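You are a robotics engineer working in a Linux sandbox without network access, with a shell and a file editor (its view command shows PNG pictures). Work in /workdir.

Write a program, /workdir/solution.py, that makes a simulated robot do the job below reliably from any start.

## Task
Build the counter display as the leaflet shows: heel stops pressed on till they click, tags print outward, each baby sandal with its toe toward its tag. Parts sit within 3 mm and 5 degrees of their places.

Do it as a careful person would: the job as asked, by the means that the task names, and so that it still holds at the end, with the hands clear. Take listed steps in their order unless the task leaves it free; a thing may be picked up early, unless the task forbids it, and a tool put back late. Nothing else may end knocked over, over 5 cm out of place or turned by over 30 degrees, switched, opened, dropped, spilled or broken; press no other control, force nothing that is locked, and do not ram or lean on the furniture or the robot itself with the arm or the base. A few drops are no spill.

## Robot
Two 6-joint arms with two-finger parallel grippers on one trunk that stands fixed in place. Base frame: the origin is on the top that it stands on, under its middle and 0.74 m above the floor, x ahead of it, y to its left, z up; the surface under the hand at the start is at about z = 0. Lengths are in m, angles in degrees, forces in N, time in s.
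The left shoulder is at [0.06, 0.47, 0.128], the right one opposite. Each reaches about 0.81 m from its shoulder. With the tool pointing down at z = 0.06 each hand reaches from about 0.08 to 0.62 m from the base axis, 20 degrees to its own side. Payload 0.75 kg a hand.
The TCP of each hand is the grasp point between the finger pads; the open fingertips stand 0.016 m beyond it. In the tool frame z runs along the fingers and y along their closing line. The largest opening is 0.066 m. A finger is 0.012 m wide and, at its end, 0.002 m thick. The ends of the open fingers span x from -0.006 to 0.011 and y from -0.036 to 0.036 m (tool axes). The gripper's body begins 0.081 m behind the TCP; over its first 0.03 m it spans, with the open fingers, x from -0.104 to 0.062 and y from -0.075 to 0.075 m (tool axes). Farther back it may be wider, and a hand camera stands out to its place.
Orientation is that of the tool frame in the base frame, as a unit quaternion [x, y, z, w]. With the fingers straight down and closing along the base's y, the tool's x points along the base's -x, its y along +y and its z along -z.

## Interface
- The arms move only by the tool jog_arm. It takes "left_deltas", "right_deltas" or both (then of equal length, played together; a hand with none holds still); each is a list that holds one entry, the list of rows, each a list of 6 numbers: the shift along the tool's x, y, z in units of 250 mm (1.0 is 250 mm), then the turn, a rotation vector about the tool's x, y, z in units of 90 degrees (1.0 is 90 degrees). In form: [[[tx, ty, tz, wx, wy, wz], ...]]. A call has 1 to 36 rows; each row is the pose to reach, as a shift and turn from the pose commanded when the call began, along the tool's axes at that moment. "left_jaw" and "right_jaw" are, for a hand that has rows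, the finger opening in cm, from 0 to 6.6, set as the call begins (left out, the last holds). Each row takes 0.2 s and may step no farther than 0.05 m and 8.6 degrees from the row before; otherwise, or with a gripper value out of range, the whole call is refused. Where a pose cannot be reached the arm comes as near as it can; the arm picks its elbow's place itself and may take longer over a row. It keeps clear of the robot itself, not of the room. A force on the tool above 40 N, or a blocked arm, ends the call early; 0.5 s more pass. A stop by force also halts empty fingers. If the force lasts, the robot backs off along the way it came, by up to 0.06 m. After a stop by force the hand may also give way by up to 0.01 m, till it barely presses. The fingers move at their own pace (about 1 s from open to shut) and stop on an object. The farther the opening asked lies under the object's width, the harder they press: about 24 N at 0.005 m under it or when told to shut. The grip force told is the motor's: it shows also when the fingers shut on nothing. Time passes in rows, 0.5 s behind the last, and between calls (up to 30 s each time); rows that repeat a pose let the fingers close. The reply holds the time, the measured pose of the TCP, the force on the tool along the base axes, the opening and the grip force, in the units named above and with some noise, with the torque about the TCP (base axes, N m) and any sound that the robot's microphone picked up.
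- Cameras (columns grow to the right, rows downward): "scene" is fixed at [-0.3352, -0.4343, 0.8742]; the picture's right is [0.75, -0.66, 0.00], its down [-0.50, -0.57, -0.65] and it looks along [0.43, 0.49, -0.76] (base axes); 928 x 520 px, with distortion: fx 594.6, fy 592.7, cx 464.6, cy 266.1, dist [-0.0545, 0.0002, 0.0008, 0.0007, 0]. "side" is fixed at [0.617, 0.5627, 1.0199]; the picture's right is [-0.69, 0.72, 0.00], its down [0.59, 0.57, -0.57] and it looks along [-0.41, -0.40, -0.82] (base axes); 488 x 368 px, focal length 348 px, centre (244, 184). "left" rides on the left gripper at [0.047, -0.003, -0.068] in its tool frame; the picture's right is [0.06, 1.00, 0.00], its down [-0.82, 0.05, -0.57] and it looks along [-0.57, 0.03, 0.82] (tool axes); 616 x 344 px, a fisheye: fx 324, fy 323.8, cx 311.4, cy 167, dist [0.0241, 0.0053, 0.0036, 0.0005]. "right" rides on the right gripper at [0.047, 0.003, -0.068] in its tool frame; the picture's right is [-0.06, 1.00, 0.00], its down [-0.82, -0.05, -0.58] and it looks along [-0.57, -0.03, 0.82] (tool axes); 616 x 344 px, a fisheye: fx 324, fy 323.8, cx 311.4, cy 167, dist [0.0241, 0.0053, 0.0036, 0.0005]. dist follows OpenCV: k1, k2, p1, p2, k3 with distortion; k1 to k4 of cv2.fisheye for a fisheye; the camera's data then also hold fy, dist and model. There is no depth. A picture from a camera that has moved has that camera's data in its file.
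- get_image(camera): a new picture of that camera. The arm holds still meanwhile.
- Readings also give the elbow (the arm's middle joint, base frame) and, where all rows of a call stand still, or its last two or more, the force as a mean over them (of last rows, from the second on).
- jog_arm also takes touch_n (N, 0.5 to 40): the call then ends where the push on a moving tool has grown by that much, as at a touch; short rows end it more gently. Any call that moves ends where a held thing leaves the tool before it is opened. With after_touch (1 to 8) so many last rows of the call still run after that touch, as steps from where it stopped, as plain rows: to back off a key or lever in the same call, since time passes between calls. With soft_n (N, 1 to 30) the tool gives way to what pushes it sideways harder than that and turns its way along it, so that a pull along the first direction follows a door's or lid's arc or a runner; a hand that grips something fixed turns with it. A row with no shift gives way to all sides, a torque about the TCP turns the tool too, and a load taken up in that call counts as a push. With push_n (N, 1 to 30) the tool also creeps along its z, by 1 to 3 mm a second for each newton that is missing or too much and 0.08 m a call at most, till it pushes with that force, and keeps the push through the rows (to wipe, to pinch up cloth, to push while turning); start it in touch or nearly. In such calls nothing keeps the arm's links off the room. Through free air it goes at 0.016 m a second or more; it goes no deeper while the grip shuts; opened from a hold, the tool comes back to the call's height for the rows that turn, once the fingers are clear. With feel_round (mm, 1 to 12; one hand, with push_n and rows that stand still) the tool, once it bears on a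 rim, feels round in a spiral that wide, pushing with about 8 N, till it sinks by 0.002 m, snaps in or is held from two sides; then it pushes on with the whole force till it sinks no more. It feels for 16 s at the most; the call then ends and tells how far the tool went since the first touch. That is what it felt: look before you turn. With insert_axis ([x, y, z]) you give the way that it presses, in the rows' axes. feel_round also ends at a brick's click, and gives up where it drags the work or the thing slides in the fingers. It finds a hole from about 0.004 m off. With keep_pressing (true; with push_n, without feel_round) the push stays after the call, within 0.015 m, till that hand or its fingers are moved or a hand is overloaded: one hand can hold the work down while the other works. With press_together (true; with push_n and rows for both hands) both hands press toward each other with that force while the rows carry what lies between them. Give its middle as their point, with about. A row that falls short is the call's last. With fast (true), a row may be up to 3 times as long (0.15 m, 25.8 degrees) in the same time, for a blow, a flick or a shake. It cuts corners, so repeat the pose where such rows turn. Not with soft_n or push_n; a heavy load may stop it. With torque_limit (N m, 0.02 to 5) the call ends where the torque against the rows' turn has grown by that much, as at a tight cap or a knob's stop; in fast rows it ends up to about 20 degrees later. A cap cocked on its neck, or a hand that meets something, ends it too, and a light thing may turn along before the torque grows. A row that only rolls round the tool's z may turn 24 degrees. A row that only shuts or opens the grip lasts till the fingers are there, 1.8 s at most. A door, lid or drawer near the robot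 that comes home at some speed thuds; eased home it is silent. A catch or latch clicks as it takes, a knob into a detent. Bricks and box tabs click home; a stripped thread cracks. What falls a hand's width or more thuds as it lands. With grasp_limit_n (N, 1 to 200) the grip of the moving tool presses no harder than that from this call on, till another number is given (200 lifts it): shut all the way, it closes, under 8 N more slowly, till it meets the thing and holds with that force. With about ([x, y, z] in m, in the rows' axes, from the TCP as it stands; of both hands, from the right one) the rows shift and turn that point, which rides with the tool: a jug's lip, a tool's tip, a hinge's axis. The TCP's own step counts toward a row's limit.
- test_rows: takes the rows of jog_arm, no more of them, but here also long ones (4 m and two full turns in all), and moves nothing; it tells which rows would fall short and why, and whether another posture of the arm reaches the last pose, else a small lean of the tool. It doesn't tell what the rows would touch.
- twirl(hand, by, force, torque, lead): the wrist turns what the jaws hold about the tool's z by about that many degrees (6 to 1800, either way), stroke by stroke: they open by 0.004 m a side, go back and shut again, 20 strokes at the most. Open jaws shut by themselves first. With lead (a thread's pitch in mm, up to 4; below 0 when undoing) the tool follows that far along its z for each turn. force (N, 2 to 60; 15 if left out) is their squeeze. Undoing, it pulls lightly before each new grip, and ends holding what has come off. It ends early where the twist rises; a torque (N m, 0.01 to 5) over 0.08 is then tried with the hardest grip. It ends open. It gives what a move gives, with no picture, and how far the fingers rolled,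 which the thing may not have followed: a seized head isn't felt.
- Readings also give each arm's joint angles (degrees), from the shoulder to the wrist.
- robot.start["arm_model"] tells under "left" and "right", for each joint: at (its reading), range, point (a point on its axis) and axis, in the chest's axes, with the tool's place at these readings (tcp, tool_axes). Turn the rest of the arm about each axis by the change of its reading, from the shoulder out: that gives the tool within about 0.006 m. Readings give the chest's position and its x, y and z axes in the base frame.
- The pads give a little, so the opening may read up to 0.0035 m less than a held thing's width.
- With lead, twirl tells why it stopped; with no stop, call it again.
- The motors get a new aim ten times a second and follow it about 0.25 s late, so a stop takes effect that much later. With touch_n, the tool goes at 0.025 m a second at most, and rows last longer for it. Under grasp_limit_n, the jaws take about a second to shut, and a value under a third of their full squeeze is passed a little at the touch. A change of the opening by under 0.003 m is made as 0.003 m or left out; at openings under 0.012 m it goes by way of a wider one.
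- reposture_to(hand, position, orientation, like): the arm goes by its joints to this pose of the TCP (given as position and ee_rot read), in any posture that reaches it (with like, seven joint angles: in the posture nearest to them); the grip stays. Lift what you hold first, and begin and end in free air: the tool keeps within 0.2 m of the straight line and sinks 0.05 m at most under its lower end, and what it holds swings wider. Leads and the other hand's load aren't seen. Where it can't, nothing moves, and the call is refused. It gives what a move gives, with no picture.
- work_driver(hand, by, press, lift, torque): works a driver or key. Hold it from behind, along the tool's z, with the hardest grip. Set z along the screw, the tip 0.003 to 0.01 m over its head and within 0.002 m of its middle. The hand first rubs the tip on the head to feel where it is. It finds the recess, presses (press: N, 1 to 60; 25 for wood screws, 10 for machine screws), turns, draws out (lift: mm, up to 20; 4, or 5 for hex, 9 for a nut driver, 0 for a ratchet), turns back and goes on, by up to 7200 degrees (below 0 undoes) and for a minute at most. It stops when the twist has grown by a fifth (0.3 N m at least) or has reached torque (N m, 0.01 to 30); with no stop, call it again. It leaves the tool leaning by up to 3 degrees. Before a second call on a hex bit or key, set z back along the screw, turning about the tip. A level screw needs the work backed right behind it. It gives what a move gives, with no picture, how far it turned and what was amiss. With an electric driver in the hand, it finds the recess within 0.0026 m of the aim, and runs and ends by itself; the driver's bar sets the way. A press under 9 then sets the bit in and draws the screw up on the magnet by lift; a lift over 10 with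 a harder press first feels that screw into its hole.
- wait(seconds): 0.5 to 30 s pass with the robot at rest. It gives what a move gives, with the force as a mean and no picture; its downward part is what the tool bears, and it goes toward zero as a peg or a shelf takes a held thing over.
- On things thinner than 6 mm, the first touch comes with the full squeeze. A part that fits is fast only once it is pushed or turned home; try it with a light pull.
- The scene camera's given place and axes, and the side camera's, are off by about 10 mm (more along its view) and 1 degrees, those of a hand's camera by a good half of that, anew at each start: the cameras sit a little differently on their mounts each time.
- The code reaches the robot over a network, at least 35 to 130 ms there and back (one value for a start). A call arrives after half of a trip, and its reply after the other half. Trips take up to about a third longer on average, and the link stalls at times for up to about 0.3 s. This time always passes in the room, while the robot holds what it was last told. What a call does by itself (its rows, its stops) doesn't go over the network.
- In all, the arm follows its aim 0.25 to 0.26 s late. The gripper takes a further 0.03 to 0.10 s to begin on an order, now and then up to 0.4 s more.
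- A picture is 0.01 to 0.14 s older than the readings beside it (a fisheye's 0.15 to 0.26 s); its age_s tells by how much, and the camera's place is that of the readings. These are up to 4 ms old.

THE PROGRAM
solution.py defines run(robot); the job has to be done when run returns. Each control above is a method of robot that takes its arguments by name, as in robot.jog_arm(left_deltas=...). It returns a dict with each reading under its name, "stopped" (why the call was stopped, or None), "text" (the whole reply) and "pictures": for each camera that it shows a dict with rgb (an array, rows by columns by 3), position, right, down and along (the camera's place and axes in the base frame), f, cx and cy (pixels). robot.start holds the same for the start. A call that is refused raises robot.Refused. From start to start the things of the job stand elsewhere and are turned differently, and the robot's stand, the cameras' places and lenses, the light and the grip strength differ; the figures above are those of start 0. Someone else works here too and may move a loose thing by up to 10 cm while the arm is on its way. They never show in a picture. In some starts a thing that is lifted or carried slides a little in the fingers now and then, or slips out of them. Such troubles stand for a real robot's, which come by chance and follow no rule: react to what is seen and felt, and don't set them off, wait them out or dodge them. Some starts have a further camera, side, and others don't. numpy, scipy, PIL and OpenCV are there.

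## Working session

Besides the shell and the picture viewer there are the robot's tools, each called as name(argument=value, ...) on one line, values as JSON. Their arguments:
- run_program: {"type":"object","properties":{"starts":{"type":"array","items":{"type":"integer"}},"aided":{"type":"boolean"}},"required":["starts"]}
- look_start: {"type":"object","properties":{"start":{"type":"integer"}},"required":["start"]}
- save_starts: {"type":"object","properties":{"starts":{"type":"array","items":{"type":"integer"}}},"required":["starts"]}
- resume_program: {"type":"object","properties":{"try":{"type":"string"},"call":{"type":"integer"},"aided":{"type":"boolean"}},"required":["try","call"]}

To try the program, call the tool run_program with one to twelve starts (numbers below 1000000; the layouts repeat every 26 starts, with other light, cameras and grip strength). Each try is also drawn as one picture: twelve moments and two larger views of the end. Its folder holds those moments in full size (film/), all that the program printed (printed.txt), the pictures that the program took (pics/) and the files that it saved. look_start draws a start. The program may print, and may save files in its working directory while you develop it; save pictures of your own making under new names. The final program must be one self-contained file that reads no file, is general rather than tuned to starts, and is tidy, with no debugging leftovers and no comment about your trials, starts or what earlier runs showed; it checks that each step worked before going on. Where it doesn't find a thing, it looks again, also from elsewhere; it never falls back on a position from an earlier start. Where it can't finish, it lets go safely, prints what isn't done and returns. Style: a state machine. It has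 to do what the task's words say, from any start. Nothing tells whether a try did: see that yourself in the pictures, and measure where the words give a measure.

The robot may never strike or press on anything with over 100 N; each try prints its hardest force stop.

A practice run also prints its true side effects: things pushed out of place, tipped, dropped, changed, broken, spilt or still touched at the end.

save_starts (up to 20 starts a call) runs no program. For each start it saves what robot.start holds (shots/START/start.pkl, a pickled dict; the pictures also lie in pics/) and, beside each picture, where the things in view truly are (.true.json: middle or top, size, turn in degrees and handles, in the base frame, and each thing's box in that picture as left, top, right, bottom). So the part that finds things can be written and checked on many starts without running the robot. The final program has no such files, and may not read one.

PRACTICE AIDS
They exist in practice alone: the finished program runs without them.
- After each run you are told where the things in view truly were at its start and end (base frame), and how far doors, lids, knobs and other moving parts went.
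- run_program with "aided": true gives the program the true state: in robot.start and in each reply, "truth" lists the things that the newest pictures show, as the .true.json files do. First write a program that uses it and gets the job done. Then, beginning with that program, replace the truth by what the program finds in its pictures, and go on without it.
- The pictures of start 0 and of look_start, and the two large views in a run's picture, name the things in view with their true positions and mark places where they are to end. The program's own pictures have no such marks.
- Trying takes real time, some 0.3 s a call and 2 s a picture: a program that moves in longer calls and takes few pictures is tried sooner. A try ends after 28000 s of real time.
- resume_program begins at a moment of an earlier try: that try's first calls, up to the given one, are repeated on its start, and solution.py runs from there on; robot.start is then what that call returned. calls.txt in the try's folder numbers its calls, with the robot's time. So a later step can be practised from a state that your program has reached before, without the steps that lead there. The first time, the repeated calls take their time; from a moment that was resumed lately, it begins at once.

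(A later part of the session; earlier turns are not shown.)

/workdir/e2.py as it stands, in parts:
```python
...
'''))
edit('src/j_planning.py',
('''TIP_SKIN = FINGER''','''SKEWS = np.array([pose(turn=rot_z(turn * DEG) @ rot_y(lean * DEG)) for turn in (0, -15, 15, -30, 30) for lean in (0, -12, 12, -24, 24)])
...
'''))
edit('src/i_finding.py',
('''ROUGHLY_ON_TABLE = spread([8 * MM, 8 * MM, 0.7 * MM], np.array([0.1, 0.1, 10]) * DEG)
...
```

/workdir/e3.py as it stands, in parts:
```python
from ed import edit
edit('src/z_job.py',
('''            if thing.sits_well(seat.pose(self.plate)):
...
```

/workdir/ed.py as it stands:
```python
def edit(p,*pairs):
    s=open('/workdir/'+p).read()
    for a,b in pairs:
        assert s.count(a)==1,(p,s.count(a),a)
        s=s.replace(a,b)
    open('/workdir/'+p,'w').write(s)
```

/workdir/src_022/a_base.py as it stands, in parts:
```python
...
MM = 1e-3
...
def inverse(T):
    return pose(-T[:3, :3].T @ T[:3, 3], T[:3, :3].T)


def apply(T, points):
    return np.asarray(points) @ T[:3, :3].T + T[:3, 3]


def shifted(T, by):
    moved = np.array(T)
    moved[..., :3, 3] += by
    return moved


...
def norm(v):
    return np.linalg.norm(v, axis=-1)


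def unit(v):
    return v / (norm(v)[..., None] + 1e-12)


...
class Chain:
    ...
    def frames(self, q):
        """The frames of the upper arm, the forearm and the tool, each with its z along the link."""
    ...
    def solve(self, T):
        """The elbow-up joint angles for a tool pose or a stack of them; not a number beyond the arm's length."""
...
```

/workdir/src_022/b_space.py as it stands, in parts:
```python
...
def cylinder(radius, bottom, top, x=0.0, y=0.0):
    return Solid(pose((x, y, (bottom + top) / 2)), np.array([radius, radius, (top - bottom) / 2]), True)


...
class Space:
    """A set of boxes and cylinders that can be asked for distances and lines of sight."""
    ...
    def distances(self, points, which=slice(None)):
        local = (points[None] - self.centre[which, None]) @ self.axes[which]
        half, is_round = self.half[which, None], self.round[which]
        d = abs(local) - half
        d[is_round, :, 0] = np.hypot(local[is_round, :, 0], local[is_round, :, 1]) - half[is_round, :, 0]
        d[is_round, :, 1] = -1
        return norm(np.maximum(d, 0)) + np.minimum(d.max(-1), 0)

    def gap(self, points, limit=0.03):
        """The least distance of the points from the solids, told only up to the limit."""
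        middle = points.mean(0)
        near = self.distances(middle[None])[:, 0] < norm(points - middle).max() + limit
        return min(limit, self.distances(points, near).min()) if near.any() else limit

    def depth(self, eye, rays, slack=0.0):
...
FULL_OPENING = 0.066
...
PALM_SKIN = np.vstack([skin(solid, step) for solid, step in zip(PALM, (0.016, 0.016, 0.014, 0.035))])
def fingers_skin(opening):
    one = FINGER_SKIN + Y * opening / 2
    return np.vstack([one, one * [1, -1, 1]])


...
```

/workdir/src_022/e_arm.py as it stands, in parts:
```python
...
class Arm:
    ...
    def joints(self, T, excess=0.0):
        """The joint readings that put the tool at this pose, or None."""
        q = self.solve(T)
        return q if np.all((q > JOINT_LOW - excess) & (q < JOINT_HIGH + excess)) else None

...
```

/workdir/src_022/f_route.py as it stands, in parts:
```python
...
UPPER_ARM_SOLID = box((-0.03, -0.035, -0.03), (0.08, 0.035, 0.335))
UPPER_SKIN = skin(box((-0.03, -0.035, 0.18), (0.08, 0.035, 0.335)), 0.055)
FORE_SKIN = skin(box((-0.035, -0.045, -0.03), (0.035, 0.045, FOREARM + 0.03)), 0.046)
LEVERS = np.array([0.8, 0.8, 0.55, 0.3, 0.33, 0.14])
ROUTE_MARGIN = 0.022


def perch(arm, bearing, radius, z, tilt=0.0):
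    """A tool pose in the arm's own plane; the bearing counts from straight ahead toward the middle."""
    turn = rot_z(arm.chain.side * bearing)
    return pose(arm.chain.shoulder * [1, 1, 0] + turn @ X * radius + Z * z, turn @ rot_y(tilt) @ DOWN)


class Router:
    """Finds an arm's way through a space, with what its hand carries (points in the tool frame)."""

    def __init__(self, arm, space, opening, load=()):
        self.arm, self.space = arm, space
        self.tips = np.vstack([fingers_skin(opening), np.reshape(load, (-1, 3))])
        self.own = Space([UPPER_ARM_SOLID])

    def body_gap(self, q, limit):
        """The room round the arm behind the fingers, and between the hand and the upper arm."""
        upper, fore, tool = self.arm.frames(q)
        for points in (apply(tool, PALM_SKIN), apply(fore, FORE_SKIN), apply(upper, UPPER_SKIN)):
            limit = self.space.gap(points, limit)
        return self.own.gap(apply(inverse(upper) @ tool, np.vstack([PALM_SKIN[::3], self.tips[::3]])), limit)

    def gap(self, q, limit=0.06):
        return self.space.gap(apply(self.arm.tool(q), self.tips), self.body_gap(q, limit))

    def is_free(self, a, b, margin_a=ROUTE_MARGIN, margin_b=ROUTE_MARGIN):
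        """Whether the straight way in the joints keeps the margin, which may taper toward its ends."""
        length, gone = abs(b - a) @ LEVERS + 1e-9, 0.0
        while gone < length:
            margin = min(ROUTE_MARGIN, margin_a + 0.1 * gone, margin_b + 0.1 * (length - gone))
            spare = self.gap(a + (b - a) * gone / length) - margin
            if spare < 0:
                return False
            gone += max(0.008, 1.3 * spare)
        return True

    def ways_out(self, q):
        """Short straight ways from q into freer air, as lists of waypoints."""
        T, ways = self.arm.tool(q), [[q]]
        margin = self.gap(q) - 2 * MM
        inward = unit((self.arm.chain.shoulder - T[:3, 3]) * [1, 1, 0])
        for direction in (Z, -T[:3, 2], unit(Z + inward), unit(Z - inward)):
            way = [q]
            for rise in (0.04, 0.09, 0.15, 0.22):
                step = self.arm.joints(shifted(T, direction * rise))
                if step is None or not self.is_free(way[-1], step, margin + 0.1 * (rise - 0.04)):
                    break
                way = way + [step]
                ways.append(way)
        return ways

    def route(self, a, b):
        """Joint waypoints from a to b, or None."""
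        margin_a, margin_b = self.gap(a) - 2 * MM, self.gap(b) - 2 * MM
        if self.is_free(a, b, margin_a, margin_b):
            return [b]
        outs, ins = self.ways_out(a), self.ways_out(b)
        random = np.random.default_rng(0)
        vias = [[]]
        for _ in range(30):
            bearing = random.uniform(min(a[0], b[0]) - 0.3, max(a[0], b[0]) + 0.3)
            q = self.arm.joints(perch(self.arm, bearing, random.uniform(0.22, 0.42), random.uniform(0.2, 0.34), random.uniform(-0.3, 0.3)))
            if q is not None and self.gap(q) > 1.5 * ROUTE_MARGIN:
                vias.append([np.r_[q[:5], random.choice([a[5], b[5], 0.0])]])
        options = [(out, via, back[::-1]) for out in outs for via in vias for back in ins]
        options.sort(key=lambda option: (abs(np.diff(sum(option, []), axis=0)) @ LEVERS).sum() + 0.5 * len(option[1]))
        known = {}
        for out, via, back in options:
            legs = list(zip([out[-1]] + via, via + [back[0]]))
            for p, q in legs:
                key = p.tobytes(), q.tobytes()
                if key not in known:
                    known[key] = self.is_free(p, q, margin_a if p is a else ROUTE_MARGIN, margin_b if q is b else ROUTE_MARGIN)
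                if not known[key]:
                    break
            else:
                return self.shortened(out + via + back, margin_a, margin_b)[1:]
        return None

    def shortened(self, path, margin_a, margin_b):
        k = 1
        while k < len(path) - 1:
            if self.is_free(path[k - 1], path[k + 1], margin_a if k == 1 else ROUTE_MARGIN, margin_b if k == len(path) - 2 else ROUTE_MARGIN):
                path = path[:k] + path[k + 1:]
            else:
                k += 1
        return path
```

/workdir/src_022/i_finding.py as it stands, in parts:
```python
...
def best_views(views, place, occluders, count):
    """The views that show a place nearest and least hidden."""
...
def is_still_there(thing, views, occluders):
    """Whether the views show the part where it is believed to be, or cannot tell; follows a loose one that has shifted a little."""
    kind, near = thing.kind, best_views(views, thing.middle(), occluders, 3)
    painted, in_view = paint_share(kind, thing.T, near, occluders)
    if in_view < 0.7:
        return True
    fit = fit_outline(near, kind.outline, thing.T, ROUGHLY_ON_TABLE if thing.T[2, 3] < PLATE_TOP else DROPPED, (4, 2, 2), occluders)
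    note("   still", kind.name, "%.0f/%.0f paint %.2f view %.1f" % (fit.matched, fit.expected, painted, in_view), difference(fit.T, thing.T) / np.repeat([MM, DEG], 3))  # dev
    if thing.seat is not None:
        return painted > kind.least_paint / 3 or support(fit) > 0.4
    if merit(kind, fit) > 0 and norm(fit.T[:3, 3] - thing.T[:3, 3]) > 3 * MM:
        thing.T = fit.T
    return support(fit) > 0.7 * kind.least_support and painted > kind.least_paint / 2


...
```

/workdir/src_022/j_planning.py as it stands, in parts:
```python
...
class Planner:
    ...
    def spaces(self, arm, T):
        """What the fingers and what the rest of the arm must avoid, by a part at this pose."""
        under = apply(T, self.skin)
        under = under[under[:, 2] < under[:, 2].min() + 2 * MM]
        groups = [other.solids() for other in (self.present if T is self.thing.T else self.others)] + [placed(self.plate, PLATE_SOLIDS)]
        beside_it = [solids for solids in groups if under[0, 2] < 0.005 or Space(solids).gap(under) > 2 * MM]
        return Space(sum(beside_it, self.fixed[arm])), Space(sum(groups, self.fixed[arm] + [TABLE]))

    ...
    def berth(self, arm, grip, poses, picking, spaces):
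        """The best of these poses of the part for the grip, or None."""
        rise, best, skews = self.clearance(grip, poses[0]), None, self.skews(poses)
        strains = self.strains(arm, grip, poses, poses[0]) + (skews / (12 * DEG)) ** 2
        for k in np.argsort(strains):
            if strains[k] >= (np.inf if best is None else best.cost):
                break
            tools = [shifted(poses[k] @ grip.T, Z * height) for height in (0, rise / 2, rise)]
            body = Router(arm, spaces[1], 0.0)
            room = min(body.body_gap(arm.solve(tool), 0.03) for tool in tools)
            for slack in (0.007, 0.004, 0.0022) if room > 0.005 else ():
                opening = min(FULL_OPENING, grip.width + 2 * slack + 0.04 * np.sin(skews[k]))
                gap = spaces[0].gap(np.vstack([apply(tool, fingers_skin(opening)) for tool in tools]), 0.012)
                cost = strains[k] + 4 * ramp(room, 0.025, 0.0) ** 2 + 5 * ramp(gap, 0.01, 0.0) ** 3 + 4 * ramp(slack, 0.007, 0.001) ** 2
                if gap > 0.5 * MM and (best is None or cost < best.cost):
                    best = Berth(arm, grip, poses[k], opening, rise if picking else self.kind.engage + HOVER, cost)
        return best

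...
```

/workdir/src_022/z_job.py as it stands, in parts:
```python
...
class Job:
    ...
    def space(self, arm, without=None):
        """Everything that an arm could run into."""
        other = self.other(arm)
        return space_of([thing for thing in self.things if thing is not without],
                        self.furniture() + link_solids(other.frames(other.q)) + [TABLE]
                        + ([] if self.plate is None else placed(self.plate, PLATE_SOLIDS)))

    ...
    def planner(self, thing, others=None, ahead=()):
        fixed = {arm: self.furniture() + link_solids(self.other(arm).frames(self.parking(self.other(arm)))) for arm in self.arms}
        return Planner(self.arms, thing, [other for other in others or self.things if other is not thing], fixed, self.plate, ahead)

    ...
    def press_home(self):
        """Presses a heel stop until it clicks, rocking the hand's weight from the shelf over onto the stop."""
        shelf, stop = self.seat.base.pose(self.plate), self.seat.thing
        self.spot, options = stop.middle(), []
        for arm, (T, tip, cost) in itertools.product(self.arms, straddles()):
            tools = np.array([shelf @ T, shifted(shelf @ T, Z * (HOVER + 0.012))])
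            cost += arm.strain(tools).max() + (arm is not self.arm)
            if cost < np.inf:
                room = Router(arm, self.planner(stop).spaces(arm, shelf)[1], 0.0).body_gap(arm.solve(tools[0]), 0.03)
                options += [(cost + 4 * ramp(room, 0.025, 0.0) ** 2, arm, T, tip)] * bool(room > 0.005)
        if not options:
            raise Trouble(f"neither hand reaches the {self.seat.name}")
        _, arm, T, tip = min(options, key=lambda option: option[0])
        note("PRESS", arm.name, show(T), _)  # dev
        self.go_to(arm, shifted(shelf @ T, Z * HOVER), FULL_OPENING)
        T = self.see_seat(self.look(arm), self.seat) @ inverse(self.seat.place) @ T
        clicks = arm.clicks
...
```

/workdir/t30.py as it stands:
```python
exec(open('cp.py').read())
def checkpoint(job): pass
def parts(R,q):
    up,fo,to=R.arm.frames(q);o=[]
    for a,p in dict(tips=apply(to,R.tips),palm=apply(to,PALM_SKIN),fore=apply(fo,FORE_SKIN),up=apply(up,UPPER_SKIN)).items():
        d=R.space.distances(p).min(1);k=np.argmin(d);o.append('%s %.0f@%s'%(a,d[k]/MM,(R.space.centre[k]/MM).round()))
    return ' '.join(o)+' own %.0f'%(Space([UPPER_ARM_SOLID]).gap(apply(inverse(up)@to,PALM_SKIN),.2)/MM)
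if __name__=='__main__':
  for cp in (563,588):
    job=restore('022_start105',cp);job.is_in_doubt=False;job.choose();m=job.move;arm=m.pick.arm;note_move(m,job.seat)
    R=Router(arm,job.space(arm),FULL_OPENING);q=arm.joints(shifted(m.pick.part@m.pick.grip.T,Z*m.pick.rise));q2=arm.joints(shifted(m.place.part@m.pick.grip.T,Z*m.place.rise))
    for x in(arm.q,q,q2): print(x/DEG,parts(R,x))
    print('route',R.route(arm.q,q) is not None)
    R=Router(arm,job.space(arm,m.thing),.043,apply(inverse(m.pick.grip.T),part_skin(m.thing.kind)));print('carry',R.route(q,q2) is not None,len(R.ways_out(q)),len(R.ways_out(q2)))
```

View /workdir/v/a.png

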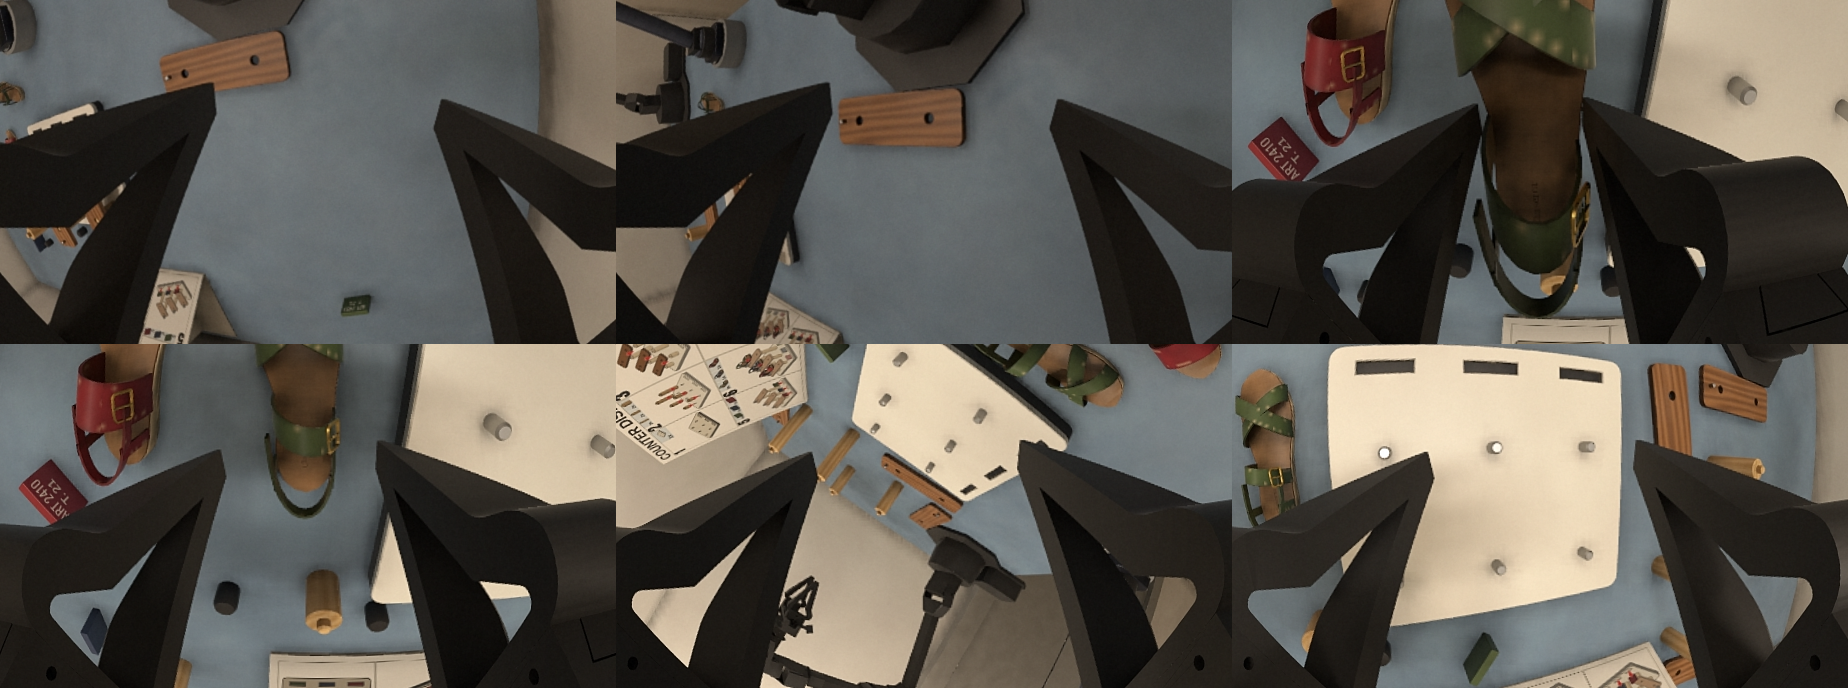

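```bash
cd /workdir && python3 - <<'E'
from ed import edit
edit('src/b_space.py',("""    def gap(self, points, limit=0.03):
        \"\"\"The least distance of the points from the solids, told only up to the limit.\"\"\"
        middle = points.mean(0)
        near = self.distances(middle[None])[:, 0] < norm(points - middle).max() + limit
        return min(limit, self.distances(points, near).min()) if near.any() else limit
""","""    def gaps(self, points, limit):
        \"\"\"The least distance of the points from each solid, told only up to the limit.\"\"\"
        middle, gaps = points.mean(0), np.full(len(self.solids), limit)
        near = self.distances(middle[None])[:, 0] < norm(points - middle).max() + limit
        gaps[near] = self.distances(points, near).min(1, initial=limit)
        return gaps

    def gap(self, points, limit=0.03):
        return self.gaps(points, limit).min(initial=limit)
"""))
s=open('src/f_route.py').read()
a=s.index('class Router:')
s=s[:a]+'''class Router:
    """Finds an arm's way through a space, with what its hand carries (points in the tool frame)."""

    def __init__(self, arm, space, opening, load=()):
        self.arm, self.space, self.margin = arm, space, ROUTE_MARGIN
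        self.hand = np.vstack([PALM_SKIN, fingers_skin(opening)])
        self.tips = np.vstack([fingers_skin(opening), np.reshape(load, (-1, 3))])
        self.upper_arm, self.foot = Space([UPPER_ARM_SOLID]), Space([cylinder(0.06, 0, 0.05, *arm.chain.shoulder[:2])])

    def body_gaps(self, q, limit):
        """The room round the arm behind the fingers, and between the hand and the arm's own upper part and foot."""
        upper, fore, tool = self.arm.frames(q)
        links = np.minimum(*(self.space.gaps(points, limit) for points in (apply(fore, FORE_SKIN), apply(upper, UPPER_SKIN))))
        return np.r_[self.space.gaps(apply(tool, PALM_SKIN), limit), links + LINK_ALLOWANCE,
                     self.upper_arm.gap(apply(inverse(upper) @ tool, np.vstack([PALM_SKIN[::3], self.tips[::3]])), limit) + LINK_ALLOWANCE,
                     self.foot.gap(apply(tool, self.hand), limit + FOOT_GUARD) - FOOT_GUARD]

    def gaps(self, q, limit=0.06):
        return np.r_[self.space.gaps(apply(self.arm.tool(q), self.tips), limit), self.body_gaps(q, limit)]

    def gap(self, q):
        return self.gaps(q).min()

    def is_free(self, a, b, margins_a=1.0, margins_b=1.0):
        """Whether the straight way in the joints keeps the margin, which may taper toward what is near its ends."""
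        length, gone = abs(b - a) @ LEVERS + 1e-9, 0.0
        while gone < length:
            margins = np.minimum(self.margin, np.minimum(margins_a + 0.1 * gone, margins_b + 0.1 * (length - gone)))
            spare = (self.gaps(a + (b - a) * gone / length) - margins).min()
            if spare < 0:
                return False
            gone += max(0.008, 1.3 * spare)
        return True

    def ways_out(self, q):
        """Short straight ways from q into freer air, as lists of waypoints."""
        T, ways = self.arm.tool(q), [[q]]
        margins = self.gaps(q) - 2 * MM
        inward = unit((self.arm.chain.shoulder - T[:3, 3]) * [1, 1, 0])
        for direction in (Z, -T[:3, 2], unit(Z + inward), unit(Z - inward), unit(0.3 * Z - inward)):
            way = [q]
            for rise in (0.04, 0.09, 0.15, 0.22):
                step = self.arm.joints(shifted(T, direction * rise))
                if step is None or not self.is_free(way[-1], step, margins + 0.1 * (rise - 0.04)):
                    break
                way = way + [step]
                ways.append(way)
        return ways

    def route(self, a, b):
        """Joint waypoints from a to b, with the full margin if that can be had; or None."""
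        for self.margin in (ROUTE_MARGIN, 0.7 * ROUTE_MARGIN):
            path = self.search(a, b)
            if path is not None:
                return path
        return None

    def search(self, a, b):
        margins_a, margins_b = self.gaps(a) - 2 * MM, self.gaps(b) - 2 * MM

        def is_open(p, q):
            key = p.tobytes(), q.tobytes()
            if key not in known:
                known[key] = self.is_free(p, q, margins_a if p is a else 1.0, margins_b if q is b else 1.0)
            return known[key]
        known, vias, random = {}, [[]], np.random.default_rng(0)
        if is_open(a, b):
            return [b]
        for _ in range(30):
            bearing = random.uniform(min(a[0], b[0]) - 0.3, max(a[0], b[0]) + 0.3)
            q = self.arm.joints(perch(self.arm, bearing, random.uniform(0.22, 0.42), random.uniform(0.2, 0.34), random.uniform(-0.3, 0.3)))
            if q is not None and self.gap(q) > 1.5 * self.margin:
                vias.append([np.r_[q[:5], random.choice([a[5], b[5], 0.0])]])
        options = [(out, via, back[::-1]) for out, via, back in itertools.product(self.ways_out(a), vias, self.ways_out(b))]
        options.sort(key=lambda option: (abs(np.diff(sum(option, []), axis=0)) @ LEVERS).sum() + 0.5 * len(option[1]))
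        for out, via, back in options:
            if all(is_open(p, q) for p, q in zip([out[-1]] + via, via + [back[0]])):
                path = out + via + back
                for stop in path[1:-1]:
                    k = next(k for k, q in enumerate(path) if q is stop)
                    path = path[:k] + path[k + is_open(path[k - 1], path[k + 1]):]
                return path[1:]
        return None


'''
s=s.replace("ROUTE_MARGIN = 0.022\n","ROUTE_MARGIN = 0.022\nLINK_ALLOWANCE = 0.006  # the links' boxes are this much larger than the links\nFOOT_GUARD = 0.055  # the robot refuses to bring a hand nearer than this to the core of its own foot\n")
open('src/f_route.py','w').write(s)
edit('src/j_planning.py',("""            body = Router(arm, spaces[1], 0.0)
            room = min(body.body_gap(arm.solve(tool), 0.03) for tool in tools)
""","""            body = Router(arm, spaces[1], min(FULL_OPENING, grip.width + 0.014))
            room = min(body.body_gaps(arm.solve(tool), 0.03).min() for tool in tools)
"""))
edit('src/z_job.py',("Router(arm, self.planner(stop).spaces(arm, shelf)[1], 0.0).body_gap(arm.solve(tools[0]), 0.03)","Router(arm, self.planner(stop).spaces(arm, shelf)[1], FULL_OPENING).body_gaps(arm.solve(tools[0]), 0.03).min()"))
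edit('src/i_finding.py',("""    kind, near = thing.kind, best_views(views, thing.middle(), occluders, 3)
    painted""","""    kind, near = thing.kind, best_views([view for view in views if norm(view.eye - thing.middle()) < 0.45], thing.middle(), occluders, 3)
    painted"""))
E
python3 t30.py; grep -v "miss \|down\|sink\|still" runs/022_start107/notes.txt | awk '/MOVE heel stop.*right col/{f=1} f' | cut -c1-170 | head -42
```

```text
MOVE green tag (186.7 -304.6 -0.3 | -0.00 0.08 119.91) -> green tag in the right column right tilt 30 30 open 58 cost 2.7 1.2
[ 43.87   1.43  74.64   1.37 106.9   -1.27] tips 237@[ 360. -126.   32.] palm 271@[657. 156. 130.] fore 97@[    0. -1288.  1000.] up 65@[    0. -1288.  1000.] own 200
[  22.85  -19.86  146.73   35.72   64.33 -116.61] tips 27@[ 187. -305.   17.] palm 60@[  60. -470.   42.] fore 29@[    0. -1288.  1000.] up 19@[    0. -1288.  1000.] own 30
[ 89.04  40.24  61.26 -29.15  81.87  94.52] tips 27@[279. 151. 103.] palm 42@[ 0.  0. 45.] fore 40@[-82.   0. 318.] up 124@[  60. -470.   80.] own 200
route True
carry True 9 8
MOVE green tag (186.7 -304.6 -0.3 | -0.00 0.08 119.91) -> green tag in the right column right tilt 30 30 open 58 cost 2.7 1.2
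[ 14.    -4.9  106.21   0.79 121.   -61.38] tips 121@[    0. -1288.  1000.] palm 105@[    0. -1288.  1000.] fore 64@[    0. -1288.  1000.] up 59@[    0. -1288.  1000.] own 123
[  22.85  -19.86  146.73   35.72   64.33 -116.61] tips 27@[ 187. -305.   17.] palm 60@[  60. -470.   42.] fore 29@[    0. -1288.  1000.] up 19@[    0. -1288.  1000.] own 30
[ 89.04  40.24  61.26 -29.15  81.87  94.52] tips 27@[279. 151. 103.] palm 42@[ 0.  0. 45.] fore 40@[-82.   0. 318.] up 124@[  60. -470.   80.] own 200
route True
carry True 9 8
519 t805 MOVE heel stop (394.0 -161.6 -0.6 | -0.0 0.0 -2.0) -> heel stop in the right column right tilt 30 30 open 34 cost 0.4 0.6
523 t815   confirm v106 23/29 [ 0.7 -0.1 -0.1 -0.   0.  -0. ]
528 t822   grip 0.0187 33.0 [-0.2 -0.1 -2.4]
531 t824   hold - 12 v107 14/16 [ 2.  -0.2 -3.4  0.   1.3 -0. ]
535 t830   hold - 11 v108 13/17 [ 1.7 -0.3 -2.9 -0.   1.2 -0.1]
535 t830   seat v108 60/68 [ 0.7  0.5 -0.  -0.  -0.1 -0. ]
543 t839   hold - 9 v109 11/18 [ 2.4 -0.2 -4.6  0.1  0.9  0. ]
543 t839   set [ 2.7  1.3  1.  -0.5  0.6 -0.2] [-2.2, -2.0, 2.8] 2.2
547 t843   seat v110 74/77 [ 1.5  0.4 -0.  -0.  -0.   0.1]
547 t843   verify heel stop v110 27/29 [-0.1  0.1  6.9  0.4  0.1 -0. ]
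547 t843 MOVE heel stop (408.2 -85.6 149.0 | 0.4 0.1 -0.3) -> heel stop in the right column right tilt 10 10 open 34 cost 0.0 0.0
550 t850   confirm v111 27/30 [-0.5 -0.1 -4.3  0.3 -0.9  0. ]
555 t856   grip 0.0187 33.3 [-0.   0.8  2.8]
558 t859   hold + 18 v112 18/18 [-0.1  0.   0.8  0.1 -0.  -0. ]
562 t863   hold + 18 v113 18/18 [ 0.   0.  -0.1 -0.  -0.1  0. ]
562 t863   seat v113 37/44 [ 0.7  0.1  0.8  0.   0.  -0.3]
569 t870   hold + 17 v114 17/18 [ 0.1 -0.  -0.  -0.  -0.5  0. ]
569 t870   set [ 0.4  0.1  2.7 -0.1 -0.3 -0. ] [-0.1, 1.1, 3.7] 3.4
573 t874   seat v115 25/28 [ 0.7  0.1  0.4  0.   0.  -0.2]
573 t874   verify heel stop v115 26/30 [ 0.1 -0.2  1.1  0.2 -0.5  0. ]
573 t874 PRESS right (38.6 3.0 34.5 | -161.1 0.0 -90.0) 0.1533671037716612
576 t878   seat v116 48/62 [ 0.5  0.7  0.1 -0.  -0.  -0.4]
581 t885   press [ 0.4  0.1  1.7 -0.  -0.6  0.5] [-1.8, -2.8, 16.3] [-0.25, -0.09, -0.07] 0.0659
582 t886   press [ 0.5 -0.3  1.6 -0.2 -0.5  0.4] [-2.3, -2.1, 21.4] [-0.14, -0.18, -0.01] 0.0659
583 t888   ! jog_arm None heard: snap
583 t888   press [ 0.3 -0.6  1.1 -0.1  0.   0.3] [-4.3, -7.1, 24.8] [0.0, -0.28, 0.05] 0.0655
586 t890   seat v117 56/64 [ 0.6  0.6  0.1 -0.  -0.  -0.4]
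586 t890   verify heel stop v117 30/30 [ 0.2 -0.  -0.1  0.1 -0.5  0. ]
586 t890   seat v117 25/25 [ 0.3 -0.3 -0.   0.   0.  -0.1]
586 t890   verify shelf v117 53/64 [-0.2  0.8  0.5 -0.6 -0.6 -0.6]
586 t890 MOVE red tag (349.2 -279.3 0.5 | -0.0 -0.0 -123.2) -> red tag in the left column right tilt 20 20 open 58 cost 0.0 0.8
589 t895   confirm v118 26/26 [-0.  -0.3  0.7  0.  -0.  -0. ]
594 t902   grip 0.0428 33.1 [-1.9  0.  -1. ]
597 t905   hold + 22 v119 23/23 [-0.7  0.1  0.6 -0.1  0.4  0. ]
602 t917   hold + 22 v120 22/23 [-0.3  0.   0.3 -0.1  0.4  0.1]
602 t917   seat v120 61/63 [ 0.  -0.1 -0.5 -0.  -0.  -0. ]
606 t922   set [ 0.1  1.6  7.2  0.2 -0.2  0.2] [-1.5, -8.9, 7.7] 33.0
609 t924   hold + 18 v121 20/23 [ 0.  0.  0. -0. -0.  0.]
609 t924   seat v121 61/61 [-0.  -0.4 -0.6 -0.  -0.  -0. ]
620 t939   set [-0.3 -0.3 -0.2 -0.2 -0.  -0. ] [1.0, 14.1, 3.8] 32.8
624 t944   seat v122 68/75 [ 0.  -0.4 -0.3 -0.   0.  -0.2]
624 t944   verify red tag v122 25/26 [-0.6 -0.5  1.4 -0.   0.8  0.3]
```

```bash
cd /workdir; wc -l src/*.py; ls runs | tail -30
```

```text
   155 src/a_base.py
   132 src/b_space.py
   241 src/c_view.py
   276 src/d_parts.py
   206 src/e_arm.py
   102 src/f_route.py
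   155 src/g_calibration.py
    96 src/h_room.py
   184 src/i_finding.py
   217 src/j_planning.py
   560 src/z_job.py
  2324 total
009_start1
010_start12
010_start14
010_start2
010_start21
010_start4
010_start9
011_start30
011_start56
012_start12
012_start21
013_start21
014_start21
015_start21
016_start0
016_start21
017_start21
018_start21
019_start5
019_start6
020_start108
020_start110
020_start111
020_start113
021_start108
022_start105
022_start107
022_start112
022_start123
023_start5
```

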